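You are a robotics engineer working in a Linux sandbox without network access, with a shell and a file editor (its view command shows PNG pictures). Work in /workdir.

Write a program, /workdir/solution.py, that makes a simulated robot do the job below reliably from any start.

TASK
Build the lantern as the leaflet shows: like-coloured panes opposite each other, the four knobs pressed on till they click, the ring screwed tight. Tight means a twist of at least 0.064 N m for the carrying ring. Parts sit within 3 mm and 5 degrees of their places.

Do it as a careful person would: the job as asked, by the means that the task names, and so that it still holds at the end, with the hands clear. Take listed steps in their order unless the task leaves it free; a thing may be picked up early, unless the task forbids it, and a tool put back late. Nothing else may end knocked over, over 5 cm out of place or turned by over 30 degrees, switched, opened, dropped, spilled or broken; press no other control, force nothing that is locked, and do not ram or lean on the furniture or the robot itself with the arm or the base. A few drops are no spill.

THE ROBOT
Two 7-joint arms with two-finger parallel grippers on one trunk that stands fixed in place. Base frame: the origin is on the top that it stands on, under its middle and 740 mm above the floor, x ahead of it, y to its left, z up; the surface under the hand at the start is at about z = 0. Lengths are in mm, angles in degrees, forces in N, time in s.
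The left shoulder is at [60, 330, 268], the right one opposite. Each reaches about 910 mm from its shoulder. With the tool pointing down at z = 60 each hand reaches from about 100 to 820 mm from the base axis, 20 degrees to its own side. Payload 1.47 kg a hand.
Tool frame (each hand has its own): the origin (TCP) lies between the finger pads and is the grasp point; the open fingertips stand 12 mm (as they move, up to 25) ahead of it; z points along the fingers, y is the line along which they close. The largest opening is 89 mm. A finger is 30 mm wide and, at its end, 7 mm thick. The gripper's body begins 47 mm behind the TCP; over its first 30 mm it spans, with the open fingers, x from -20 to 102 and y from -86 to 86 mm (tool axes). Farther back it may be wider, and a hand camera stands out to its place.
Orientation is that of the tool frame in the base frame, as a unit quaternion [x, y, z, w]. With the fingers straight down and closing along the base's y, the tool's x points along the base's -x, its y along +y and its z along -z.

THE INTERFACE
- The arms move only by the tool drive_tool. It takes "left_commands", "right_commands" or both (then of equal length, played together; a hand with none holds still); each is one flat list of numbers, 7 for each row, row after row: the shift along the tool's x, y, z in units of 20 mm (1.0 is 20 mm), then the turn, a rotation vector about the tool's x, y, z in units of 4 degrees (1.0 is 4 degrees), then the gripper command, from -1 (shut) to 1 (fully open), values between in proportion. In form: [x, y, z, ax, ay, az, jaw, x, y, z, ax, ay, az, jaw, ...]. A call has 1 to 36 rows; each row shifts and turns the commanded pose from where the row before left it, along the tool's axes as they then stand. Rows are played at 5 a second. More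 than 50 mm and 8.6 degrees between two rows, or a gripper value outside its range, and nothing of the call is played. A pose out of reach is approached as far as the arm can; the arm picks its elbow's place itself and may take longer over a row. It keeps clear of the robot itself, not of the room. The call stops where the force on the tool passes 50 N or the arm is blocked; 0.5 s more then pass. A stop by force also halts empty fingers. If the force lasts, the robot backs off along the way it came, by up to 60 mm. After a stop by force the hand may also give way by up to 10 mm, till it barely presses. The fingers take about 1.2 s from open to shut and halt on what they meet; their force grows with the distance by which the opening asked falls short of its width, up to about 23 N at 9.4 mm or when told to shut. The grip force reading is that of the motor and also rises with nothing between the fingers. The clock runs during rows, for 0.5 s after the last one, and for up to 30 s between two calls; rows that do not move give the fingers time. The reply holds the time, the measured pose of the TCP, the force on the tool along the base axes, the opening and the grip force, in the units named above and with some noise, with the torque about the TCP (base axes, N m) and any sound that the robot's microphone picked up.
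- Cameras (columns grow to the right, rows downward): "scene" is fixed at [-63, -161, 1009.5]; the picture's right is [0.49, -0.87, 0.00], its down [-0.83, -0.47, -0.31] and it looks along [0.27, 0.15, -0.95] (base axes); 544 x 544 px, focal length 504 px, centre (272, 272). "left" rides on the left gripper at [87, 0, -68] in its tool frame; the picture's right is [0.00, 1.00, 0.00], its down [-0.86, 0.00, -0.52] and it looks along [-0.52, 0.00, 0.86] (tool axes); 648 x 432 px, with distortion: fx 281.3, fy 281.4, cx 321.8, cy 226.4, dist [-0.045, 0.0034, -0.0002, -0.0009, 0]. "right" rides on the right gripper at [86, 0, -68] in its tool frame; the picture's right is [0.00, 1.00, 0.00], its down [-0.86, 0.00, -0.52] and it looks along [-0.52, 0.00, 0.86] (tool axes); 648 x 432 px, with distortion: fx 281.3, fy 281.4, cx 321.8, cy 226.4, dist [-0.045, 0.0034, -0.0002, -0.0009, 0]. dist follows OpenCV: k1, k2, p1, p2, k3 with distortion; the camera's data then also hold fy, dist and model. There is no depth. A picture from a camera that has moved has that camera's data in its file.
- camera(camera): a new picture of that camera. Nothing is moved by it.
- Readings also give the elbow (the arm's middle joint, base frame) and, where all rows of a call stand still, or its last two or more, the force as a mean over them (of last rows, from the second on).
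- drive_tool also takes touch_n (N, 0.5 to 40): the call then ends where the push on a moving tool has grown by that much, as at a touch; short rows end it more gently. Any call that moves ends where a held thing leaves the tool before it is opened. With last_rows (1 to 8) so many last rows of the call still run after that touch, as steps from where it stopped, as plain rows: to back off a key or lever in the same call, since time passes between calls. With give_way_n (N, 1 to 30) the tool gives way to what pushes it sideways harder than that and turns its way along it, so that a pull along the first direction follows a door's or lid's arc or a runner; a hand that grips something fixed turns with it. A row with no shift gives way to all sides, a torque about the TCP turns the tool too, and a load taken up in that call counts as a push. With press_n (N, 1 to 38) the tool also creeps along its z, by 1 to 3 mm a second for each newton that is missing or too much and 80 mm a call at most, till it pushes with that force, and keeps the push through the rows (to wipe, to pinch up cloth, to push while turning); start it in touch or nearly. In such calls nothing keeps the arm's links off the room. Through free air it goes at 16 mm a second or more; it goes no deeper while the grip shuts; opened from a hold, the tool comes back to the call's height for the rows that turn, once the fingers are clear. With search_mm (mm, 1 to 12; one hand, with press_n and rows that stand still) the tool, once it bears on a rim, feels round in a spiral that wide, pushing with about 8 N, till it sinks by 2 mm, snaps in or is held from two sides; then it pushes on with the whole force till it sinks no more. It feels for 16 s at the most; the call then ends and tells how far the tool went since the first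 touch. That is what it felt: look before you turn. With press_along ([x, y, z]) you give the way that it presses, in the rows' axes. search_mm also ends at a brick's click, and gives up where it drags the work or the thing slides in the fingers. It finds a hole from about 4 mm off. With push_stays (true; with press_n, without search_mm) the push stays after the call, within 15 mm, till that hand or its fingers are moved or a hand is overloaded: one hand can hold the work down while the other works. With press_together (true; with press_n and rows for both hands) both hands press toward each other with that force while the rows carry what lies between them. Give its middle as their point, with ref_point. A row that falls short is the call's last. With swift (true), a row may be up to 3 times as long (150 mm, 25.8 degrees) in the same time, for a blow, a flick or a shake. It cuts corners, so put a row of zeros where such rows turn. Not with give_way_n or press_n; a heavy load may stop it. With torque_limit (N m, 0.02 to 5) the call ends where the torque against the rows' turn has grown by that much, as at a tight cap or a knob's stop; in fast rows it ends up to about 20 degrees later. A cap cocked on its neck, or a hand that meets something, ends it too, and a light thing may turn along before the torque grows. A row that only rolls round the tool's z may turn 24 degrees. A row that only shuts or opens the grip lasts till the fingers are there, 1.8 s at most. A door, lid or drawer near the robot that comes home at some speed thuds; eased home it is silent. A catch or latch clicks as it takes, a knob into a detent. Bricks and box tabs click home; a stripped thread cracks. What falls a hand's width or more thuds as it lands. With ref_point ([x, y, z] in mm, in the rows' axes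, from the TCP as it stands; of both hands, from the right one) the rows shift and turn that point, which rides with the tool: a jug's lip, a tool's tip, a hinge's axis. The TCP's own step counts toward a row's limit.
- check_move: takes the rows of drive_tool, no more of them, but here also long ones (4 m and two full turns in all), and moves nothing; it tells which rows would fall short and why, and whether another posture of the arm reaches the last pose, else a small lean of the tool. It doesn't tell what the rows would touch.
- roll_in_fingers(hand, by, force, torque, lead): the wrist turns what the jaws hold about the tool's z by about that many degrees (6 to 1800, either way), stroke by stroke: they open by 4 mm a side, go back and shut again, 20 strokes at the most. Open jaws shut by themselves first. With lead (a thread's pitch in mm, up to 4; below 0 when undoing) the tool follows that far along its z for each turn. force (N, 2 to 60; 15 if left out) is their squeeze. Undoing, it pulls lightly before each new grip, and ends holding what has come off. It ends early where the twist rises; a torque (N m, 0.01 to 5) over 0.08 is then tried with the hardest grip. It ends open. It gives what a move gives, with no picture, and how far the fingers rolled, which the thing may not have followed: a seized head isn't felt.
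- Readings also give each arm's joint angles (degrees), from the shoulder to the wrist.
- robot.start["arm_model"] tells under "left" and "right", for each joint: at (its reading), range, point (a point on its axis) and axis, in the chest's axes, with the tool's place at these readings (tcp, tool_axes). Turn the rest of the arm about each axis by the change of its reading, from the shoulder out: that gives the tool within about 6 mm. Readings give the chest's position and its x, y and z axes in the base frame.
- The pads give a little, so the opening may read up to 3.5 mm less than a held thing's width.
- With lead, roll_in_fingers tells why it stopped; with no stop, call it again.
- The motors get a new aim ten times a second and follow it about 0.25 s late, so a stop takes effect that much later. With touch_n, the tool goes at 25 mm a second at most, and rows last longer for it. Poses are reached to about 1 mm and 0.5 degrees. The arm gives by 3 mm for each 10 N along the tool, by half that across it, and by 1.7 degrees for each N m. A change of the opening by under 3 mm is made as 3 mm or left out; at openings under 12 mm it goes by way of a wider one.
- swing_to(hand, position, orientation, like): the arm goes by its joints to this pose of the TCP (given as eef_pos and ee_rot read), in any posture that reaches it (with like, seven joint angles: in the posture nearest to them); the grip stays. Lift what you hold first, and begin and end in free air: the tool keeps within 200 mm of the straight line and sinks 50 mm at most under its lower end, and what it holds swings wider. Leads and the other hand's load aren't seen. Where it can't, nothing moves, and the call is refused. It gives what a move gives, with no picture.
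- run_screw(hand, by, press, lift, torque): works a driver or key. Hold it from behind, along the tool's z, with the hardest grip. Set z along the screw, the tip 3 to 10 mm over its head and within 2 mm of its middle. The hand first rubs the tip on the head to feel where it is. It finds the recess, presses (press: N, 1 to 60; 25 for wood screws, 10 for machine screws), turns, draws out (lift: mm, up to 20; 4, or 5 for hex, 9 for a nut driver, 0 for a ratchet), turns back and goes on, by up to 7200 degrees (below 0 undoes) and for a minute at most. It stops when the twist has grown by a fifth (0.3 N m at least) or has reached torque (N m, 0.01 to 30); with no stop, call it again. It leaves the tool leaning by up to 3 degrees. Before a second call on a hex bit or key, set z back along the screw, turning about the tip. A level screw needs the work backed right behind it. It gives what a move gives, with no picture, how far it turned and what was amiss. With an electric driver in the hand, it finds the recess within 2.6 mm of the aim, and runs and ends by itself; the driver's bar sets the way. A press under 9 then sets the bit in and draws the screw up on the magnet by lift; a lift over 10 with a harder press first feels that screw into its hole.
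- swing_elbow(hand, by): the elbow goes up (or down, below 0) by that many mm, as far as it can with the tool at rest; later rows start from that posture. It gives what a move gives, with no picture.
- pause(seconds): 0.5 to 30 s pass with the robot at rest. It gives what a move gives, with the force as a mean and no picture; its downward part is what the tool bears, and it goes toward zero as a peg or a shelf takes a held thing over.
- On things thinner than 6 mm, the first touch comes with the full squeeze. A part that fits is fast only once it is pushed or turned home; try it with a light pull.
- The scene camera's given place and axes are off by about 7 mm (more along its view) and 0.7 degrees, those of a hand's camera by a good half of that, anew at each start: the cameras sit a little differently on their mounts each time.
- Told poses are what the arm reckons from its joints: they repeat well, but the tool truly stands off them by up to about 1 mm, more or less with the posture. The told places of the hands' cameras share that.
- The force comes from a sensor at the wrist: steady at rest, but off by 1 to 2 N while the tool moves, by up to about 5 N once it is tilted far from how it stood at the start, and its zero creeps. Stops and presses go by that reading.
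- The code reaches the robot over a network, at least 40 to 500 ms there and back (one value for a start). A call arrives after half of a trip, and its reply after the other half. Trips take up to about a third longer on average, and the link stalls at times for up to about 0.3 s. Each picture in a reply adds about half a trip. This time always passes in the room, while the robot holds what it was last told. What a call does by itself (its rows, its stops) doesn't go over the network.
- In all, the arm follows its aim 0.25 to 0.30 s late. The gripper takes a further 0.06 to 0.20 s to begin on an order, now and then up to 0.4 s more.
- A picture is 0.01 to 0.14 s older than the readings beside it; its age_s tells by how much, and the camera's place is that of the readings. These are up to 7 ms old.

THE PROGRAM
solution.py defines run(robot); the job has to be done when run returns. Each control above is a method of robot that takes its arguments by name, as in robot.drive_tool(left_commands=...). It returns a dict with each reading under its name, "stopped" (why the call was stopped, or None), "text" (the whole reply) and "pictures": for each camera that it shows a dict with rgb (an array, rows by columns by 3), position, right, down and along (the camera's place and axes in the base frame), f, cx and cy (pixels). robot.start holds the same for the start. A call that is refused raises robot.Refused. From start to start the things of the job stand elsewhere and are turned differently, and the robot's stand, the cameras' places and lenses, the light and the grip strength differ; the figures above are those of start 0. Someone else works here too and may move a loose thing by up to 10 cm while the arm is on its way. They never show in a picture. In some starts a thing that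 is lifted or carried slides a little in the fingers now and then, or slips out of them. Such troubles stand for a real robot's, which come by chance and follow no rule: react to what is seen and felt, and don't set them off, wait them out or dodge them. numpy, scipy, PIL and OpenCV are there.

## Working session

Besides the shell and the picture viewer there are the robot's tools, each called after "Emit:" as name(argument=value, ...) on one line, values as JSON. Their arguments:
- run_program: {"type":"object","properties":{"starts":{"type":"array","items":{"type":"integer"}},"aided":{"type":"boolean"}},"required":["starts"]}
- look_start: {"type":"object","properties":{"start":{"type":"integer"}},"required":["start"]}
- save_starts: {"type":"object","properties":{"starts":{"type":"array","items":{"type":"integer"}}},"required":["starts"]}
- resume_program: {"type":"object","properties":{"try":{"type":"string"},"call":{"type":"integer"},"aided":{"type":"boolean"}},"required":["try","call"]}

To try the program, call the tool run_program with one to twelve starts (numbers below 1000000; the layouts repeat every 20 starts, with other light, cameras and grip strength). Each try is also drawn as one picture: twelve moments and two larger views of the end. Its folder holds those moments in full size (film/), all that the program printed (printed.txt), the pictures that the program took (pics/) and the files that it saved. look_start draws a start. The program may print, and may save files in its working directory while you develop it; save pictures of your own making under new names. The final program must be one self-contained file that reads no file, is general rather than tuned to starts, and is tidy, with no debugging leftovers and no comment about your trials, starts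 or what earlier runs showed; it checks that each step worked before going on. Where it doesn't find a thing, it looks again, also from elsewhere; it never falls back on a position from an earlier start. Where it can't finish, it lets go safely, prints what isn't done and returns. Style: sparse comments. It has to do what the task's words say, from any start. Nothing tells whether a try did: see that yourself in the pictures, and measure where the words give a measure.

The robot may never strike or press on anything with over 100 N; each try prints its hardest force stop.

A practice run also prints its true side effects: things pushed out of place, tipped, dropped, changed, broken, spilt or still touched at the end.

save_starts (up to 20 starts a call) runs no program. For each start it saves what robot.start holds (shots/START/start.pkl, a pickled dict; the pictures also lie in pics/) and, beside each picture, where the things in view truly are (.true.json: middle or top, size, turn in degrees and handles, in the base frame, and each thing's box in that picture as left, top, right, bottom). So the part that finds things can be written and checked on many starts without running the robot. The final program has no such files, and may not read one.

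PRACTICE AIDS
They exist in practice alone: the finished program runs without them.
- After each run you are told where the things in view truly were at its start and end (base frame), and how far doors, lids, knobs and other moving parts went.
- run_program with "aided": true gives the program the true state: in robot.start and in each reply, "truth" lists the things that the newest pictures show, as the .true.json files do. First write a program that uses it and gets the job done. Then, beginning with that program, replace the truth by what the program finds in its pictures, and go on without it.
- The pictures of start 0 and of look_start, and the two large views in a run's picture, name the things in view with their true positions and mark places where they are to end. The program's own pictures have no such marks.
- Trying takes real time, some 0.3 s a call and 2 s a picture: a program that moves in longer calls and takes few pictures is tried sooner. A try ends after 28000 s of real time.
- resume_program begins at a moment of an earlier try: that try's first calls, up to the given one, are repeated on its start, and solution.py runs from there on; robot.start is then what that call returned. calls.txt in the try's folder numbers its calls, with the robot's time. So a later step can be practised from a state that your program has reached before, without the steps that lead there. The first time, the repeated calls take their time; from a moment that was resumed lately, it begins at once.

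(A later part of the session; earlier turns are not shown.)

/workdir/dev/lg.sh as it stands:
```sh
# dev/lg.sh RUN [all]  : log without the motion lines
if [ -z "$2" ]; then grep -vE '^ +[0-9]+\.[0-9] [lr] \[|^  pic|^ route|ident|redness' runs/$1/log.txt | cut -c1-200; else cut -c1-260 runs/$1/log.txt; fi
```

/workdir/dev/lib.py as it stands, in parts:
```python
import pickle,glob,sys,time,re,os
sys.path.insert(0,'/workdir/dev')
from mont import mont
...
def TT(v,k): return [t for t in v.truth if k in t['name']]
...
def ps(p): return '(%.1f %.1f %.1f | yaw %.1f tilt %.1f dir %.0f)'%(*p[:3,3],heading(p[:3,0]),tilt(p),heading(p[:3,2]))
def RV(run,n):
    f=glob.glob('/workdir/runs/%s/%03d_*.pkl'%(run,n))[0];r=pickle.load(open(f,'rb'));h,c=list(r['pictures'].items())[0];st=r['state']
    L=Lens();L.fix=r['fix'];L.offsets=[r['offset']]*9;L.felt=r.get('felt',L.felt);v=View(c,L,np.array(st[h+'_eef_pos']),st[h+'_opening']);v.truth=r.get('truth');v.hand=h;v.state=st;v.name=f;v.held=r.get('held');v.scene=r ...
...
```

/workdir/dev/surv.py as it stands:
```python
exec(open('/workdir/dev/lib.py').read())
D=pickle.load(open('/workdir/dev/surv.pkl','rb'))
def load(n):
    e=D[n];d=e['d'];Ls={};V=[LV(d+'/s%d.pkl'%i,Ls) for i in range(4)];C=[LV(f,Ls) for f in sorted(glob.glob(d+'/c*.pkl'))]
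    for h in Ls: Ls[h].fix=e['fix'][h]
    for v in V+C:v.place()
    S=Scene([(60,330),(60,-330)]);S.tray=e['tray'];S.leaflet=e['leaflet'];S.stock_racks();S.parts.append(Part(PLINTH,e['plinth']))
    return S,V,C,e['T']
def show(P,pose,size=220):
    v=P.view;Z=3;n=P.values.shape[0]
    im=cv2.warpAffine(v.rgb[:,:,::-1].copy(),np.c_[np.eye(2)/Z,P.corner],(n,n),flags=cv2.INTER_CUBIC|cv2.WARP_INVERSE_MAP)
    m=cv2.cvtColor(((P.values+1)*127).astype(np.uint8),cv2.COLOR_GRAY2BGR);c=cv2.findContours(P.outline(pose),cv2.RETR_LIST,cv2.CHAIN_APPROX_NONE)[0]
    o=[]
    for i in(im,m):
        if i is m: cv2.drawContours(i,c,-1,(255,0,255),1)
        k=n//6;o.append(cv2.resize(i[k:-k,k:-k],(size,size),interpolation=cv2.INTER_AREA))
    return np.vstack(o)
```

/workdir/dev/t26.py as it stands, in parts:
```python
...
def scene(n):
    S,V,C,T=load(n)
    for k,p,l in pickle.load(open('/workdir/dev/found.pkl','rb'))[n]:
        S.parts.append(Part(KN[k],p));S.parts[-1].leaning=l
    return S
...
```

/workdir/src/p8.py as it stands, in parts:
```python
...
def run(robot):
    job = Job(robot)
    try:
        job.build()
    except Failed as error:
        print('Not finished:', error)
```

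```bash
cd /workdir; bash dev/lg.sh 014_start47 1 | sed -n '/STEP mount knob \[-43. -43/,$p' | cut -c1-190 | head -120
```

```text
STEP mount knob [-43. -43. 138.]
 route left cost 0.9 (201.2 -185.7 89.5 | yaw 180.0 tilt 172.0 dir 180) [  71.   13.    0.   94.    8.   75. -111.]
  1049.3 l [347.7  77.  203.5] e [-0.3 -0.2  0.3] F [-0.3 -0.5 -0.4] Tz -0.01 op 0.0 
  1051.0 l [353.4  83.2 305. ] e [0.  0.3 0.4] F [-0.3 -0.1 -0.6] Tz 0.03 op 0.0 
  1053.5 l [ 201.  -185.9  264. ] e [-0.2 -0.2  0.5] F [-0.2 -0.4  0. ] Tz 0.01 op 0.0 {'swing': [71.0, 13.0, 0.0, 94.0, 8.0, 75.0, -111.0]}
  1056.2 l [ 201.5 -185.8  263.6] e [ 0.3 -0.1  0.1] F [-0.1 -0.5  0.1] Tz 0.01 op 88.8 
  1058.6 l [ 201.  -184.9   89.1] e [-0.2  0.8 -0.4] F [-0.2 -0.8  0.1] Tz 0.0 op 88.8 
  pic 124_view
 route left cost 1.4 (193.9 -178.4 89.5 | yaw -90.0 tilt 172.0 dir -90) [ 74.   4.  -0. 109.   2.  60. -17.]
  1061.1 l [ 201.9 -185.8  264.1] e [ 0.7 -0.1  0.6] F [-0.3 -0.2 -0.2] Tz 0.0 op 88.8 
  1064.0 l [449.2 172.8 522.1] e [-0.5 -1.3  0.2] F [-0.2 -0.7  0.2] Tz 0.07 op 88.8 {'swing': [20.0, -30.0, -0.0, 110.0, 4.0, 67.0, -63.0]}
  1067.0 l [ 195.5 -178.3  264.2] e [1.6 0.1 0.7] F [-0.4 -0.7  0.2] Tz 0.03 op 88.8 {'swing': [74.0, 4.0, -0.0, 109.0, 2.0, 60.0, -17.0]}
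  1070.5 l [ 193.9 -178.7   89.8] e [ 0.  -0.3  0.3] F [-0.3 -0.8  0.1] Tz 0.03 op 88.8 
  pic 125_view
  ident knob [ 193.6 -185.6    8. ] .0 tilt 87.0 dir 23) lean False 286/288 fill 0.94 con 1.75
  loose knob at [ 193.6 -185.6    8. ] tilt 87 dir 23 TRUE d [0.6 0.4 0. ] tilt 87 yaw 111.0
 route left cost 6.5 (184.5 -186.7 27.2 | yaw -2.0 tilt 180.0 dir 178) [76. 11.  0. 96. -0. 74. 74.]
  1076.6 l [ 184.1 -186.3   77.1] e [-0.4  0.4 -0.1] F [-0.2 -0.7 -0.1] Tz 0.02 op 88.8 
  1078.5 l [ 184.1 -186.3   77. ] e [-0.4  0.4 -0.2] F [-0.1 -0.5  0. ] Tz 0.02 op 32.0 
  pic 126_grab_knob
  sight knob (180.8 -190.5 7.3 | yaw 112.1 tilt 87.0 dir 22) fill 0.95 con 1.79
  loose knob at [ 192.9 -185.6    8. ] tilt 87 dir 22 TRUE d [-0.1  0.4 -0. ] tilt 87 yaw 111.0
  1080.4 l [ 183.9 -187.7   77.6] e [ 0.1 -1.1  0.4] F [-0.1 -0.6  0.1] Tz 0.02 op 32.0 
  1081.7 l [ 183.8 -187.1   59.6] e [-0.  -0.5 -0.1] F [-0.1 -0.8  0.3] Tz 0.02 op 32.0 
  1084.4 l [ 184.  -187.3   28. ] e [ 0.2 -0.7  0.8] F [-0.2 -0.5  0. ] Tz 0.02 op 32.0 {'touch_n': 5}
  1085.9 l [ 184.1 -187.2   27.7] e [ 0.3 -0.6  0.5] F [-0.1 -0.5  0.1] Tz 0.02 op 15.5 
  1087.1 l [ 184.1 -187.2   27.7] e [ 0.3 -0.6  0.5] F [-0.1 -0.6  0. ] Tz 0.02 op 15.5 
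  1088.6 l [ 184.1 -187.2   27.6] e [ 0.3 -0.6  0.4] F [-0.1 -0.4  0.1] Tz 0.02 op 32.8 
FAILED the fingers missed the knob
  1089.9 l [ 183.8 -186.8   76.7] e [-0.  -0.2 -0.5] F [-0.1 -0.8 -0.4] Tz 0.03 op 32.8 
  1092.0 l [ 185.  -187.9  277.8] e [ 0.5 -1.2  0.9] F [-0.1 -1.   0.1] Tz 0.02 op 32.8 
STEP mount knob [-43. -43. 138.]
 route left cost 0.2 (185.6 -185.6 89.5 | yaw -0.0 tilt 172.0 dir -0) [ 80.   9.  -0. 100.  -8.  69.  82.]
  1094.5 l [ 185.5 -185.6  263.6] e [-0.1  0.   0.1] F [ 0.1 -0.9  0.2] Tz 0.03 op 32.8 {'swing': [80.0, 9.0, -0.0, 100.0, -8.0, 69.0, 82.0]}
  1096.8 l [ 185.6 -185.7  263.7] e [ 0.  -0.1  0.2] F [-0.1 -0.8  0.2] Tz 0.03 op 88.8 
  1099.1 l [ 185.6 -185.5   88.8] e [ 0.   0.1 -0.7] F [ 0.  -0.9  0. ] Tz 0.04 op 88.8 
  pic 127_view
 route left cost 1.0 (192.9 -178.3 89.5 | yaw -90.0 tilt 172.0 dir -90) [ 75.   4.  -0. 109.   2.  60. -17.]
  1103.7 l [ 192.8 -178.3   89.8] e [-0.1  0.   0.3] F [-0.1 -0.5  0. ] Tz 0.02 op 88.8 
  pic 128_view
  ident knob [ 192.5 -187.4    8. ] 0.5 tilt 87.0 dir 1) lean False 307/308 fill 0.98 con 1.78
  loose knob at [ 192.5 -187.4    8. ] tilt 87 dir 1 TRUE d [-0.5  0.6  0. ] tilt 87 yaw 88.0
 route left cost 2.6 (183.5 -187.5 27.2 | yaw 0.5 tilt 180.0 dir -179) [77. 11. -0. 96. -0. 74. 77.]
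  1109.5 l [ 183.3 -187.8   76.6] e [-0.2 -0.3 -0.6] F [-0.1 -0.7  0.1] Tz 0.02 op 88.8 
  1111.7 l [ 183.1 -187.7   76.5] e [-0.4 -0.2 -0.7] F [ 0.  -0.8  0. ] Tz 0.02 op 28.0 
  pic 129_grab_knob
  sight knob (129.1 -184.1 7.3 | yaw 138.8 tilt 87.0 dir 49) fill 0.00 con 0.00
FAILED the knob is no longer where it was
  1114.5 l [ 183.7 -187.5  276.9] e [ 0.2 -0.   0. ] F [-0.1 -0.6 -0.3] Tz 0.02 op 28.0 
STEP mount knob [-43. -43. 138.]
 route left cost 1.2 (469.0 -225.1 92.0 | yaw -0.0 tilt 172.0 dir -0) [56. 47. -1. 43. -6. 85. 56.]
  1122.5 l [ 468.9 -225.7  263.6] e [-0.1 -0.6  0.1] F [ 0.  -0.5  0. ] Tz 0.03 op 28.0 {'swing': [56.0, 47.0, -1.0, 43.0, -6.0, 85.0, 56.0]}
  1125.7 l [ 468.9 -225.7  263.4] e [-0.1 -0.6 -0.1] F [ 0.  -0.9  0. ] Tz 0.04 op 88.5 
  1128.0 l [ 469.1 -224.7   91.4] e [ 0.1  0.4 -0.6] F [-0.1 -1.   0.2] Tz 0.04 op 88.5 
  pic 130_view
 route left cost 1.8 (476.3 -217.8 92.0 | yaw -90.0 tilt 172.0 dir -90) [ 51.  43.   0.  51.   5.  80. -39.]
  1132.7 l [ 476.3 -218.4   91.8] e [-0.  -0.6 -0.2] F [ 0.1 -0.6  0.1] Tz 0.01 op 88.5 
  pic 131_view
  ident knob [ 475.3 -225.8    8. ]  tilt 87.0 dir -113) lean False 283/283 fill 0.96 con 1.78
  loose knob at [ 475.3 -225.8    8. ] tilt 87 dir -113 TRUE d [-0.7  0.2  0. ] tilt 92 yaw -12.0
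 route right cost 8.3 (478.8 -217.5 29.2 | yaw 66.9 tilt 180.0 dir -113) [ 15.  -8.  -0. 118.   0.  71. -52.]
  1137.2 l [ 476.2 -218.1  263.8] e [-0.1 -0.3  0.3] F [ 0.3 -0.6  0.5] Tz 0.01 op 88.8 
  1140.8 l [250.  540.4 400.3] e [0.  0.4 0.3] F [ 0.  -0.6  0.1] Tz 0.02 op 88.5 {'swing': [-17.0, -38.0, -19.0, 120.0, -11.0, 97.0, -153.0]}
  1144.0 r [ 479.1 -217.6  278.4] e [ 0.3 -0.1 -0.5] F [ 0.1 -0.3  0.2] Tz -0.01 op 58.5 {'swing': [15.0, -8.0, -0.0, 118.0, 0.0, 71.0, -52.0]}
  1146.1 r [ 479.  -217.9  278.5] e [ 0.2 -0.4 -0.4] F [ 0.2 -0.4  0.1] Tz -0.01 op 27.2 
  1148.6 r [ 478.8 -217.4   79.4] e [-0.   0.1  0.2] F [-0.3 -0.4  0.2] Tz -0.02 op 27.2 
  pic 132_grab_knob
  sight knob (480.6 -214.6 7.3 | yaw -24.8 tilt 87.0 dir -115) fill 0.57 con 1.45
FAILED the knob is no longer where it was
  1151.3 r [ 478.2 -218.   277.5] e [-0.6 -0.5 -1.4] F [-0.2 -0.8 -0.2] Tz -0.01 op 27.2 
STEP mount knob [-43. -43. 138.]
FAILED no knob can be taken
STEP mount knob [-43. -43. 138.]
FAILED no knob can be taken
```

```bash
cd /workdir; bash dev/lg.sh 014_start47 1 | sed -n '/STEP mount burner/,/STEP mount post/p' | grep -vE '^ +[0-9]+\.[0-9] [lr] \[' | cut -c1-190 | head -70; ls runs/014_start47 | tr '\n' ' '
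```

```text
STEP mount burner [ 0.  0. 38.]
 route left cost 3.5 (250.0 119.1 217.2 | yaw -90.0 tilt 149.0 dir -90) [  10.  -20.    5.  144. -140.  -55.   81.]
  pic 025_sweep
 route left cost 2.0 (250.0 289.1 217.2 | yaw -90.0 tilt 149.0 dir -90) [ -28.  -57.    3.  162.   30.   90. -121.]
  pic 026_sweep
 route left cost 0.9 (250.0 459.1 217.2 | yaw -90.0 tilt 149.0 dir -90) [ -53.  -28.   -1.  144.   18.   90. -147.]
  pic 027_sweep
 route left cost 0.6 (410.0 459.1 217.2 | yaw -90.0 tilt 149.0 dir -90) [ -35.   -5.   -0.  124.   25.   81. -134.]
  pic 028_sweep
 route left cost 0.9 (410.0 289.1 217.2 | yaw -90.0 tilt 149.0 dir -90) [ -11.  -19.   -1.  140.   32.   70. -116.]
  pic 029_sweep
 route left cost 0.6 (410.0 119.1 217.2 | yaw -90.0 tilt 149.0 dir -90) [ 19. -18.  -1. 141.  37.  53. -94.]
  pic 030_sweep
 route right cost 5.9 (250.0 -119.1 217.2 | yaw 90.0 tilt 149.0 dir 90) [   9.  -20.    5.  144. -140.  -55.   81.]
  pic 031_sweep
 route right cost 3.5 (250.0 -289.1 217.2 | yaw 90.0 tilt 149.0 dir 90) [ -28.  -57.    3.  162.   30.   90. -121.]
  pic 032_sweep
 route right cost 2.3 (250.0 -459.1 217.2 | yaw 90.0 tilt 149.0 dir 90) [ -53.  -28.   -1.  144.   18.   90. -147.]
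  pic 033_sweep
 route right cost 1.9 (410.0 -459.1 217.2 | yaw 90.0 tilt 149.0 dir 90) [ -35.   -5.   -0.  124.   25.   81. -134.]
  pic 034_sweep
 route right cost 2.0 (410.0 -289.1 217.2 | yaw 90.0 tilt 149.0 dir 90) [ -11.  -19.   -1.  140.   32.   70. -116.]
  pic 035_sweep
 route right cost 2.0 (410.0 -119.1 217.2 | yaw 90.0 tilt 149.0 dir 90) [ 19. -18.  -1. 141.  37.  53. -94.]
  pic 036_sweep
  ident burner [488.4 228.9  18.5] .4 tilt 76.0 dir -6) lean False 585/593 fill 0.60 con 1.12
  ident burner [488.4 228.8  18.5] .0 tilt 76.0 dir -6) lean False 586/592 fill 0.60 con 1.12
  ident burner [488.3 229.   18.5] .2 tilt 76.0 dir -6) lean False 633/639 fill 0.60 con 1.12
  ident burner [488.4 229.   18.5] .2 tilt 76.0 dir -6) lean False 633/640 fill 0.60 con 1.12
  ident burner [488.3 228.9  18.5] .2 tilt 76.0 dir -6) lean False 586/592 fill 0.60 con 1.12
FAILED a burner is not found
STEP mount burner [ 0.  0. 38.]
 route right cost 2.4 (250.0 -119.1 217.2 | yaw 90.0 tilt 149.0 dir 90) [   9.  -20.    5.  144. -140.  -55.   81.]
  pic 037_sweep
 route right cost 3.5 (250.0 -289.1 217.2 | yaw 90.0 tilt 149.0 dir 90) [ -28.  -57.    3.  162.   30.   90. -121.]
  pic 038_sweep
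 route right cost 2.3 (250.0 -459.1 217.2 | yaw 90.0 tilt 149.0 dir 90) [ -53.  -28.   -1.  144.   18.   90. -147.]
  pic 039_sweep
 route right cost 1.9 (410.0 -459.1 217.2 | yaw 90.0 tilt 149.0 dir 90) [ -35.   -5.   -0.  124.   25.   81. -134.]
  pic 040_sweep
 route right cost 2.0 (410.0 -289.1 217.2 | yaw 90.0 tilt 149.0 dir 90) [ -11.  -19.   -1.  140.   32.   70. -116.]
  pic 041_sweep
 route right cost 2.0 (410.0 -119.1 217.2 | yaw 90.0 tilt 149.0 dir 90) [ 19. -18.  -1. 141.  37.  53. -94.]
  pic 042_sweep
 route left cost 5.9 (250.0 119.1 217.2 | yaw -90.0 tilt 149.0 dir -90) [  10.  -20.    5.  144. -140.  -55.   81.]
  pic 043_sweep
 route left cost 3.5 (250.0 289.1 217.2 | yaw -90.0 tilt 149.0 dir -90) [ -28.  -57.    3.  162.   30.   90. -121.]
  pic 044_sweep
 route left cost 2.3 (250.0 459.1 217.2 | yaw -90.0 tilt 149.0 dir -90) [ -53.  -28.   -1.  144.   18.   90. -147.]
  pic 045_sweep
 route left cost 1.9 (410.0 459.1 217.2 | yaw -90.0 tilt 149.0 dir -90) [ -35.   -5.   -0.  124.   25.   81. -134.]
  pic 046_sweep
 route left cost 2.0 (410.0 289.1 217.2 | yaw -90.0 tilt 149.0 dir -90) [ -11.  -19.   -1.  140.   32.   70. -116.]
  pic 047_sweep
 route left cost 2.0 (410.0 119.1 217.2 | yaw -90.0 tilt 149.0 dir -90) [ 19. -18.  -1. 141.  37.  53. -94.]
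  pic 048_sweep
  ident burner [487.3 229.   18.5] .6 tilt 76.0 dir -6) lean False 740/775 fill 0.73 con 1.15
  loose burner at [487.3 229.   18.5] tilt 76 dir -6 TRUE d [-0.7 -0.  -0.5] tilt 76 yaw 50.0
 route left cost 1.4 (480.0 229.0 100.0 | yaw -0.0 tilt 172.0 dir -0) [ 14. -10.   0. 136.  -3.  46.  16.]
  pic 049_view
 route left cost 1.5 (492.5 223.8 100.0 | yaw 135.0 tilt 172.0 dir 135) [ 18.   3.  -2. 118.  -4.  66. 153.]
  pic 050_view
  ident burner [488.4 229.5  18.5] .0 tilt 76.0 dir -5) lean False 952/955 fill 0.78 con 1.38
  loose burner at [488.4 229.5  18.5] tilt 76 dir -5 TRUE d [ 0.4  0.5 -0.5] tilt 76 yaw 50.0
 route right cost 7.7 (496.8 225.4 35.0 | yaw 175.0 tilt 166.0 dir 85) [  49.   41.    1.   64.    9.   64. -129.]
  pic 051_grab_burner
  sight burner (471.8 232.0 14.6 | yaw 84.4 tilt 76.0 dir -6) fill 1.00 con 1.30
  loose burner at [487.2 230.5  18.5] tilt 76 dir -6 TRUE d [-0.8  1.5 -0.5] tilt 76 yaw 50.0
FAILED the burner needs another grasp
STEP mount burner [ 0.  0. 38.]
001_fingers.pkl 002_fingers.pkl 003_fingers.pkl 004_fingers.pkl 005_sweep.pkl 006_sweep.pkl 007_sweep.pkl 008_sweep.pkl 009_sweep.pkl 010_sweep.pkl 011_sweep.pkl 012_sweep.pkl 013_sweep.pkl 014_sweep.pkl 015_sweep.pkl 016_sweep.pkl 017_view.pkl 018_view.pkl 019_view.pkl 020_view.pkl 021_view.pkl 022_view.pkl 023_grab_plinth.pkl 024_plinth_down.pkl 025_sweep.pkl 026_sweep.pkl 027_sweep.pkl 028_sweep.pkl 029_sweep.pkl 030_sweep.pkl 031_sweep.pkl 032_sweep.pkl 033_sweep.pkl 034_sweep.pkl 035_sweep.pkl 036_sweep.pkl 037_sweep.pkl 038_sweep.pkl 039_sweep.pkl 040_sweep.pkl 041_sweep.pkl 042_sweep.pkl 043_sweep.pkl 044_sweep.pkl 045_sweep.pkl 046_sweep.pkl 047_sweep.pkl 048_sweep.pkl 049_view.pkl 050_view.pkl 051_grab_burner.pkl 052_grab_burner.pkl 053_held_burner.pkl 054_view.pkl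 055_view.pkl 056_view.pkl 057_view.pkl 058_sweep.pkl 059_sweep.pkl 060_sweep.pkl 061_sweep.pkl 062_sweep.pkl 063_sweep.pkl 064_sweep.pkl 065_sweep.pkl 066_sweep.pkl 067_sweep.pkl 068_sweep.pkl 069_sweep.pkl 070_view.pkl 071_view.pkl 072_view.pkl 073_view.pkl 074_grab_burner.pkl 075_held_burner.pkl 076_over_burner.pkl 077_done_burner.pkl 078_grab_post.pkl 079_held_post.pkl 080_over_post.pkl 081_done_post.pkl 082_grab_post.pkl 083_held_post.pkl 084_over_post.pkl 085_done_post.pkl 086_grab_post.pkl 087_held_post.pkl 088_over_post.pkl 089_done_post.pkl 090_grab_post.pkl 091_held_post.pkl 092_over_post.pkl 093_done_post.pkl 094_grab_pane.pkl 095_held_pane.pkl 096_over_pane.pkl 097_done_pane.pkl 098_grab_pane.pkl 099_held_pane.pkl 100_over_pane.pkl 101_done_pane.pkl 102_grab_pane.pkl 103_held_pane.pkl 104_over_pane.pkl 105_done_pane.pkl 106_grab_pane.pkl 107_held_pane.pkl 108_over_pane.pkl 109_done_pane.pkl 110_grab_roof.pkl 111_held_roof.pkl 112_over_roof.pkl 113_done_roof.pkl 114_view.pkl 115_view.pkl 116_grab_knob.pkl 117_held_knob.pkl 118_view.pkl 119_view.pkl 120_grab_knob.pkl 121_held_knob.pkl 122_over_knob.pkl 123_done_knob.pkl 124_view.pkl 125_view.pkl 126_grab_knob.pkl 127_view.pkl 128_view.pkl 129_grab_knob.pkl 130_view.pkl 131_view.pkl 132_grab_knob.pkl calls.txt film film.png log.txt pics printed.txt solution.py 
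```

```bash
cd /workdir; cat dev/mont.py; cat > dev/sh.py <<'E'
# python3 dev/sh.py RUN n1 n2 ... -> pics/m.png
import sys;sys.path.insert(0,'/workdir/dev')
from lib import *
a=sys.argv[1:];run=None;ims=[]
for x in a:
    if 'start' in x: run=x;continue
    v=RV(run,int(x));im=v.rgb[:,:,::-1].copy();cv2.putText(im,run[4:]+' '+os.path.basename(v.name)[:-4],(4,14),0,.5,(0,255,255),1);ims.append(im)
while len(ims)%2 and len(ims)>1: ims.append(ims[0]*0)
cv2.imwrite('/workdir/pics/m.png',np.vstack([np.hstack(ims[i:i+2]) for i in range(0,len(ims),2)]))
E
python3 dev/sh.py 014_start47 128 129 132 50; python3 - <<'E'
import sys;sys.path.insert(0,'/workdir/dev')
from lib import *
for n in (128,129):
    v=RV('014_start47',n);print([(t['centre']) for t in TT(v,'knob')])
E
```

```text
import cv2,sys,numpy as np
def mont(ims,out,cols=2,scale=1.0,rot=False):
    ims=[cv2.imread(i) if isinstance(i,str) else i for i in ims]
    if rot: ims=[cv2.rotate(i,cv2.ROTATE_180) for i in ims]
    if scale!=1: ims=[cv2.resize(i,None,fx=scale,fy=scale,interpolation=cv2.INTER_CUBIC if scale>1 else cv2.INTER_AREA) for i in ims]
    h=max(i.shape[0] for i in ims); w=max(i.shape[1] for i in ims)
    rows=(len(ims)+cols-1)//cols
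    M=np.zeros((rows*h,cols*w,3),np.uint8)
    for k,i in enumerate(ims):
        M[k//cols*h:k//cols*h+i.shape[0],k%cols*w:k%cols*w+i.shape[1]]=i
    cv2.imwrite(out,M)
if __name__=='__main__':
    mont(sys.argv[4:],sys.argv[1],int(sys.argv[2]),float(sys.argv[3]))
[[340.0, 70.0, 161.0], [408.0, -265.0, 20.0], [193.0, -188.0, 8.0], [476.0, -226.0, 8.0]]
[[340.0, 70.0, 161.0], [408.0, -265.0, 20.0], [124.0, -189.0, 8.0], [476.0, -226.0, 8.0]]
```

View /workdir/pics/m.png

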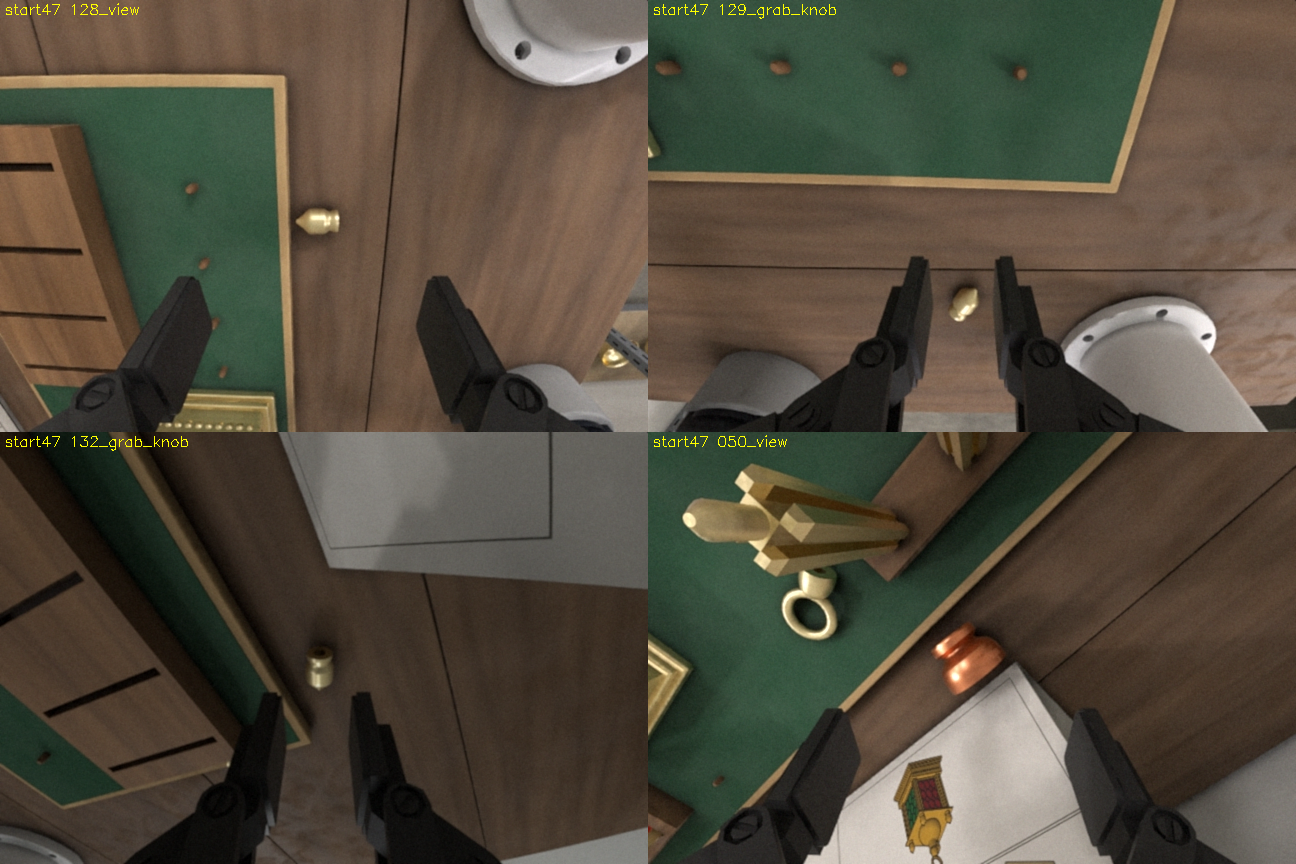

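```bash
cd /workdir; bash dev/lg.sh 014_start47 1 | sed -n '/pic 051/,/pic 058/p' | cut -c1-190; grep -h -B1 -A0 'held_pane' runs/014_start47/log.txt | grep op | cut -c1-150; cat dev/t26.py; tail -5 runs/014_start47/calls.txt
```

```text
  pic 051_grab_burner
  sight burner (471.8 232.0 14.6 | yaw 84.4 tilt 76.0 dir -6) fill 1.00 con 1.30
  loose burner at [487.2 230.5  18.5] tilt 76 dir -6 TRUE d [-0.8  1.5 -0.5] tilt 76 yaw 50.0
FAILED the burner needs another grasp
  337.0 r [497.1 225.3 214.4] e [ 0.3 -0.1 -0.9] F [ 0.2 -0.1  0.6] Tz 0.01 op 52.8 
STEP mount burner [ 0.  0. 38.]
 route left cost 5.7 (495.5 230.8 35.0 | yaw -160.6 tilt 180.0 dir 19) [  13.   -3.    0.  123.   -0.   60. -148.]
  341.1 r [ 251.1 -540.   400. ] e [1.1 0.  0. ] F [0.2 0.  0.1] Tz 0.01 op 52.8 {'swing': [-17.0, -38.0, -19.0, 120.0, -11.0, 97.0, -153.0]}
  343.8 l [495.5 231.8 215.2] e [ 0.  1. -0.] F [ 0.  -0.4 -0.4] Tz 0.01 op 88.8 {'swing': [13.0, -3.0, 0.0, 123.0, -0.0, 60.0, -148.0]}
  346.7 l [496.  230.8 215.2] e [ 0.5  0.  -0. ] F [ 0.2 -0.7 -0.3] Tz 0.02 op 55.5 
  348.8 l [495.3 230.5  85.3] e [-0.2 -0.3  0.3] F [ 0.2 -0.3 -0.2] Tz 0.02 op 55.5 
  pic 052_grab_burner
  sight burner (472.8 230.2 14.6 | yaw 85.6 tilt 76.0 dir -4) fill 0.81 con 1.22
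  loose burner at [488.3 229.   18.5] tilt 76 dir -4 TRUE d [ 0.3  0.  -0.5] tilt 76 yaw 50.0
  350.7 l [497.1 228.8  85.2] e [ 0.5 -0.7  0.2] F [ 0.  -0.3 -0.2] Tz 0.02 op 55.5 
  352.0 l [496.9 229.5  67.3] e [ 0.3 -0.  -0.2] F [-0.1 -0.2 -0.1] Tz 0.02 op 55.5 
  354.8 l [497.  229.4  35.9] e [ 0.4 -0.1  0.9] F [-1.1 -0.2  1.4] Tz 0.0 op 55.5 {'touch_n': 5}
  357.1 l [496.6 229.5  35.5] e [ 0.  -0.   0.5] F [-0.1 -0.4  0.2] Tz 0.02 op 41.2 
  358.2 l [496.6 229.5  35.5] e [ 0.  -0.   0.5] F [-0.1 -0.3 -0.1] Tz 0.02 op 41.2 
  360.1 l [496.6 229.4  54.5] e [ 0.  -0.1 -0.5] F [-0.2 -0.2 -1.5] Tz 0.01 op 41.2 
  361.6 l [497.  229.3  85.2] e [ 0.4 -0.2  0.2] F [-0.1 -0.2 -1.7] Tz 0.01 op 41.2 
  pic 053_held_burner
  load burner [-3.7  0.3 -0.1] [ 2.3  0.3 -1.1] q 0.94
  held burner at [491.9 230.6  68.6] tilt 78 dir -5 TRUE d [-0.1  0.6 -0.4] tilt 77 yaw 61.0
 route left cost 1.9 (294.1 179.1 48.9 | yaw -155.2 tilt 177.7 dir 1) [  34.  -41.   -0.  154.   -2.   65. -121.]
  364.6 l [496.1 230.9 214.8] e [ 0.6  0.1 -0.4] F [ 0.  -0.3 -1.3] Tz 0.01 op 41.2 
  366.5 l [294.1 179.  216.6] e [-0.  -0.1  0.7] F [ 0.  -0.2 -1.2] Tz 0.02 op 41.2 {'swing': [34.0, -41.0, -0.0, 154.0, -2.0, 65.0, -121.0]}
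  369.1 l [294.  178.8  94.2] e [-0.1 -0.3  0.3] F [-0.2 -0.2 -1. ] Tz 0.02 op 41.2 
  370.6 l [294.  179.2  60.8] e [-0.1  0.1 -0.1] F [ 0.  -0.3 -0.8] Tz 0.02 op 41.2 
  373.2 l [294.1 178.9  47.7] e [-0.  -0.2  0.8] F [-0.2 -0.5  0. ] Tz 0.02 op 41.2 {'touch_n': 3} stopped in row 7 (left hand): touch
  374.8 l [294.1 178.9  47.7] e [0. 0. 0.] F [-0.1 -0.2  0.1] Tz 0.02 op 55.2 
  376.5 l [293.8 179.1  72.6] e [-0.3  0.1 -0.1] F [-0.1 -0.4 -0.3] Tz 0.02 op 55.2 
  377.9 l [293.8 178.9  94.2] e [-0.3 -0.2  0.3] F [-0.1 -0.4 -0.2] Tz 0.02 op 55.2 
 route left cost 0.5 (297.2 179.8 112.0 | yaw 180.0 tilt 172.0 dir 180) [  33.  -30.   -3.  149.    2.   68. -151.]
  382.4 l [297.4 179.9 111.8] e [ 0.2  0.1 -0.2] F [ 0.  -0.5 -0.3] Tz 0.01 op 55.2 
  384.1 l [297.3 180.  111.7] e [ 0.1  0.2 -0.3] F [ 0.1 -0.5 -0.2] Tz 0.0 op 88.8 
  pic 054_view
 route left cost 2.1 (289.9 187.1 112.0 | yaw -90.0 tilt 172.0 dir -90) [ 25. -43.   1. 160.   9.  60. -68.]
  388.7 l [290.6 186.3 112.2] e [ 0.7 -0.8  0.2] F [-0.1 -0.6  0. ] Tz 0.02 op 88.8 
  pic 055_view
  ident burner [289.7 181.4  30.5] .8 tilt 76.0 dir 20) lean False 560/594 fill 0.53 con 1.46
FAILED the burner is no longer where it was
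  391.9 l [289.7 187.9 193.5] e [-0.2  0.8 -0.5] F [-0.1 -0.4 -0.4] Tz 0.02 op 88.8 
STEP mount burner [ 0.  0. 38.]
 route left cost 0.6 (289.9 141.8 207.2 | yaw -90.0 tilt 172.0 dir -90) [ 35. -39.  -0. 154.   7.  61. -58.]
  394.1 l [290.1 141.8 217. ] e [ 0.2 -0.  -0.2] F [-0.1 -0.6  0.1] Tz 0.02 op 88.8 {'swing': [35.0, -39.0, -0.0, 154.0, 7.0, 61.0, -58.0]}
  395.8 l [289.8 142.5 206.9] e [-0.1  0.7 -0.3] F [ 0.1 -0.5 -0.1] Tz 0.02 op 88.8 
  pic 056_view
 route left cost 1.3 (252.0 179.8 207.2 | yaw 180.0 tilt 172.0 dir 180) [  34.  -41.   -0.  152.    4.   75. -147.]
  400.4 l [251.7 179.3 207.7] e [-0.3 -0.5  0.5] F [-0.1 -0.6  0.1] Tz 0.0 op 88.8 
  pic 057_view
  ident burner [289.8 181.   30.5] .9 tilt 76.0 dir 24) lean False 366/397 fill 0.37 con 1.30
  ident burner [289.8 181.1  30.5] .1 tilt 76.0 dir 22) lean False 376/410 fill 0.37 con 1.30
  ident burner [290.  181.   30.5] .2 tilt 76.0 dir 22) lean False 369/405 fill 0.37 con 1.30
  ident burner [289.8 180.9  30.5] .1 tilt 76.0 dir 23) lean False 435/476 fill 0.37 con 1.30
 route left cost 4.2 (250.0 119.1 217.2 | yaw -90.0 tilt 149.0 dir -90) [  10.  -20.    5.  144. -140.  -55.   81.]
  408.5 l [250.3 119.2 217.2] e [0.3 0.1 0. ] F [-0.2 -0.2 -0.1] Tz 0.04 op 88.8 
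  pic 058_sweep
  722.6 l [ 372.2 -124.8  161.5] e [ 0.2 -0.2 -0.3] F [ 0.2 -0.6 -0.5] Tz 0.01 op 3.2 
  769.3 l [372.9 -74.8 161.5] e [-0.4 -0.5 -0.3] F [ 0.  -0.8 -0.7] Tz 0.01 op 3.2 
  809.1 l [ 371.1 -174.8  162. ] e [-0.  -0.4  0.2] F [-0.2 -0.4 -0.5] Tz 0.01 op 3.2 
  850.8 l [ 369.7 -224.7  162.4] e [-0.2 -0.4  0.6] F [ 0.2 -0.4 -0.7] Tz 0.01 op 3.2 
exec(open('/workdir/dev/surv.py').read())
class RB: start=pickle.load(open('/workdir/shots/0/start.pkl','rb'))
H=[Hand(RB,'left'),Hand(RB,'right')]
KN={k.name:k for k in SMALL}
def scene(n):
    S,V,C,T=load(n)
    for k,p,l in pickle.load(open('/workdir/dev/found.pkl','rb'))[n]:
        S.parts.append(Part(KN[k],p));S.parts[-1].leaning=l
    return S
def rs(r): return 'none' if r is None else '%s c%.1f t%.0f'%(r.hand.name[0],r.cost,180-tilt(r.goal))
if __name__=='__main__':
  for n in [int(a) for a in sys.argv[1:]] or sorted(D):
    S=scene(n);o=[];t0=time.time()
    for p in S.parts:
        if p.kind in SMALL or p.kind is PLINTH:
            r=next(easiest(pick_routes(S,H,p,fitting_grasps(p))),None);s=p.kind.name[0]+':'+rs(r)
            if r is None and p.kind in SMALL:
                t1=time.time();r=next(easiest(pick_routes(S,H,p,any_grasps(p)),3),None);s+=' %s any:'%p.middle.round()+rs(r)+' %.0fs'%(time.time()-t1)
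            o.append(s)
    print(n,' | '.join(o),round(time.time()-t0,1),flush=True)
649 1144.4 s check_move
650 1146.1 s drive_tool
651 1148.6 s drive_tool
652 1149.0 s camera
653 1151.3 s drive_tool
```

```bash
cd /workdir; python3 dev/sh.py 014_start49 $(ls runs/014_start49 | grep -E 'held_burner|over_burner' | head -2 | cut -c1-3) 014_start47 75 76
```

```text
(no output)
```

View /workdir/pics/m.png

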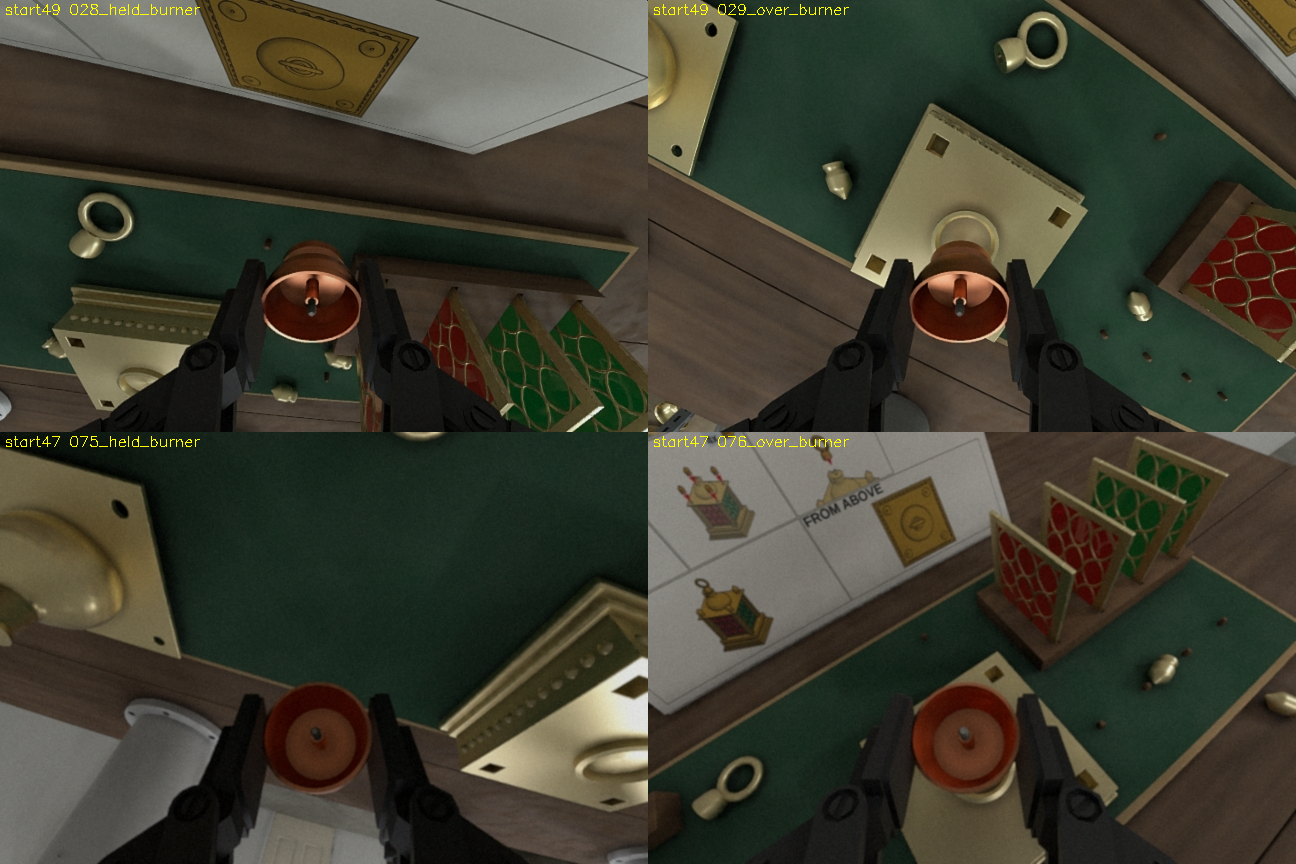

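```bash
cd /workdir; awk '$2>1020 && $2<1056' runs/014_start47/calls.txt | tr '\n' ';'; bash dev/lg.sh 014_start47 1 | sed -n '/pic 122/,/STEP mount knob \[-43. -43/p' | cut -c1-190; python3 - <<'E'
import sys;sys.path.insert(0,'/workdir/dev')
from lib import *
v=RV('014_start47',124)
for t in v.truth: print(t)
for p in v.scene['parts']: print(p[0],p[2],ps(p[1]))
E
```

```text
583 1021.0 s swing_to;584 1021.4 s check_move;585 1023.3 s drive_tool;586 1023.7 s camera;587 1025.1 s drive_tool;588 1026.8 s drive_tool;589 1028.9 s drive_tool;590 1030.7 s drive_tool;591 1032.3 s drive_tool;592 1034.0 s drive_tool;593 1035.3 s drive_tool;594 1035.7 s camera;595 1037.7 s drive_tool;596 1038.8 s drive_tool;597 1041.3 s drive_tool;598 1043.9 s drive_tool;599 1045.8 s drive_tool;600 1049.3 s drive_tool;601 1051.0 s drive_tool;602 1053.5 s swing_to;603 1053.9 s check_move;  pic 122_over_knob
  held knob at [339.4  69.8 197.5] tilt 0 dir -11 TRUE d [ 0.4 -0.2 -0.5] tilt 3 yaw 32.0
  lantern [-0.6 -0.5  0.9] -0.2 matched 0.83
  1025.1 l [353.3  81.5 204.1] e [ 0.3 -0.6 -0.1] F [-0.3 -0.5 -0.6] Tz -0.01 op 15.5 
  1026.8 l [353.3  82.  183.7] e [ 0.3 -0.1 -0.5] F [-0.2 -0.3 -0.8] Tz 0.0 op 15.5 {'touch_n': 4}
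  1028.9 l [353.1  82.2 174.9] e [ 0.1  0.1 -0.3] F [-0.7 -0.3 -0.3] Tz -0.02 op 15.5 {'touch_n': 4}
  1030.7 l [353.2  81.9 169. ] e [ 0.2 -0.2  2.8] F [-0.6 -0.1  1.7] Tz 0.0 op 15.5 {'touch_n': 6} stopped in row 3 (left hand): touch
  short by -1.2
  1032.3 l [353.2  82.  168.9] e [ 0.   0.1 -0.1] F [-0.3 -0.4 -0.5] Tz 0.0 op 28.8 
  1034.0 l [353.3  82.  193.5] e [ 0.2 -0.1 -0.5] F [-0.4 -0.7 -0.3] Tz -0.02 op 28.8 
  1035.3 l [353.4  82.1 204.1] e [ 0.4 -0.  -0.1] F [-0.4 -0.5 -0.3] Tz 0.0 op 28.8 
  pic 123_done_knob
  fitted knob at [339.2  69.  163. ] tilt 0 dir 4 TRUE d [0.2 0.  0. ] tilt 0 yaw 32.0
  1037.7 l [353.4  82.1 203.9] e [ 0.1  0.1 -0.3] F [-0.3 -0.5 -0.3] Tz 0.0 op 0.0 
  1038.8 l [348.   77.8 202.2] e [ 0.   0.6 -1. ] F [-0.1 -0.4 -0.4] Tz -0.03 op 0.0 
  1041.3 l [347.9  77.8 190.7] e [-0.1  0.6  3.5] F [-0.5 -0.4  0.9] Tz 0.02 op 0.0 {'touch_n': 4} stopped in row 8 (left hand): touch
  tip at -0.5
  1043.9 l [348.9  76.2 189.2] e [ 1.  -1.6 -1.5] F [-1.1  1.2 24.7] Tz 0.0 op 0.0 {'press_n': 25} heard: snap
  1045.8 l [348.3  78.3 189.6] e [-0.5  1.8 -9.6] F [-0.2 -0.4  0.8] Tz -0.02 op 0.0 
STEP mount knob [-43. -43. 138.]
{'name': 'lantern plinth', 'centre': [295.0, 28.0, 34.0], 'size': [128.0, 128.0, 43.0], 'yaw': -2.0, 'tilt': 0, 'foot_top_z': [12.0, 55.0]}
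{'name': 'copper oil burner', 'centre': [295.0, 27.0, 66.0], 'size': [42.0, 42.0, 32.0], 'yaw': -35.0, 'tilt': 0, 'foot_top_z': [50.0, 82.0]}
{'name': 'grooved post', 'centre': [251.0, -14.0, 96.0], 'size': [14.0, 14.0, 124.0], 'yaw': 178.0, 'tilt': 0, 'foot_top_z': [34.0, 158.0]}
{'name': 'red jali pane', 'centre': [295.0, -16.0, 97.0], 'size': [78.0, 3.0, 93.0], 'yaw': -2.0, 'tilt': 0, 'foot_top_z': [50.0, 143.0]}
{'name': 'grooved post', 'centre': [340.0, 70.0, 96.0], 'size': [14.0, 14.0, 124.0], 'yaw': 178.0, 'tilt': 0, 'foot_top_z': [34.0, 158.0]}
{'name': 'green jali pane', 'centre': [339.0, 26.0, 97.0], 'size': [78.0, 3.0, 93.0], 'yaw': 88.0, 'tilt': 0, 'foot_top_z': [50.0, 143.0]}
{'name': 'grooved post', 'centre': [253.0, 72.0, 96.0], 'size': [14.0, 14.0, 124.0], 'yaw': 178.0, 'tilt': 0, 'foot_top_z': [34.0, 158.0]}
{'name': 'red jali pane', 'centre': [296.0, 71.0, 97.0], 'size': [78.0, 3.0, 93.0], 'yaw': -2.0, 'tilt': 0, 'foot_top_z': [50.0, 143.0]}
{'name': 'grooved post', 'centre': [337.0, -16.0, 96.0], 'size': [14.0, 14.0, 124.0], 'yaw': -91.0, 'tilt': 0, 'foot_top_z': [34.0, 158.0]}
{'name': 'green jali pane', 'centre': [252.0, 29.0, 97.0], 'size': [78.0, 3.0, 93.0], 'yaw': 89.0, 'tilt': 0, 'foot_top_z': [50.0, 143.0]}
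{'name': 'domed lantern roof', 'centre': [296.0, 27.0, 178.0], 'size': [112.0, 112.0, 65.0], 'yaw': 178.0, 'tilt': 0, 'foot_top_z': [145.0, 210.0]}
{'name': 'acorn knob', 'centre': [340.0, 70.0, 161.0], 'size': [16.0, 16.0, 26.0], 'yaw': 32.0, 'tilt': 0, 'foot_top_z': [148.0, 174.0]}
{'name': 'acorn knob', 'centre': [408.0, -265.0, 20.0], 'size': [16.0, 16.0, 26.0], 'yaw': -141.0, 'tilt': 87, 'foot_top_z': [10.0, 30.0]}
{'name': 'acorn knob', 'centre': [193.0, -186.0, 8.0], 'size': [16.0, 16.0, 26.0], 'yaw': 111.0, 'tilt': 87, 'foot_top_z': [-4.0, 20.0]}
{'name': 'acorn knob', 'centre': [476.0, -226.0, 8.0], 'size': [16.0, 16.0, 26.0], 'yaw': -12.0, 'tilt': 92, 'foot_top_z': [-2.0, 18.0]}
{'name': 'carrying ring', 'centre': [400.0, 188.0, 18.0], 'size': [36.0, 19.0, 48.0], 'yaw': 17.0, 'tilt': 99, 'foot_top_z': [5.0, 31.0]}
plinth fitted (295.0 27.3 12.0 | yaw -91.7 tilt 0.0 dir 0)
post fitted (336.7 -16.9 34.0 | yaw -91.7 tilt 0.0 dir -1)
post fitted (253.3 71.5 34.0 | yaw 178.3 tilt 0.0 dir 27)
post fitted (339.2 69.0 34.0 | yaw 178.3 tilt 0.0 dir 106)
post fitted (250.7 -14.4 34.0 | yaw 178.3 tilt 0.0 dir 96)
pane fitted (293.7 -15.7 50.0 | yaw -1.7 tilt 0.0 dir 21)
pane fitted (296.2 70.3 50.0 | yaw 178.3 tilt 0.0 dir -6)
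pane fitted (338.0 26.0 50.0 | yaw 88.3 tilt 0.0 dir -80)
pane fitted (252.0 28.6 50.0 | yaw 88.3 tilt 0.0 dir -92)
roof fitted (295.0 27.3 144.5 | yaw -1.7 tilt 0.0 dir 7)
burner fitted (295.0 27.3 50.0 | yaw 43.3 tilt 0.0 dir -19)
knob fitted (339.2 69.0 148.0 | yaw -46.7 tilt 0.0 dir 4)
knob loose (182.0 -190.9 7.3 | yaw 113.4 tilt 87.0 dir 23)
knob loose (397.0 -259.5 19.3 | yaw 73.1 tilt 87.0 dir -17)
knob loose (477.8 -215.9 19.5 | yaw -9.2 tilt 134.0 dir -99)
ring loose (392.9 210.1 22.1 | yaw 16.8 tilt 99.0 dir -73)
```

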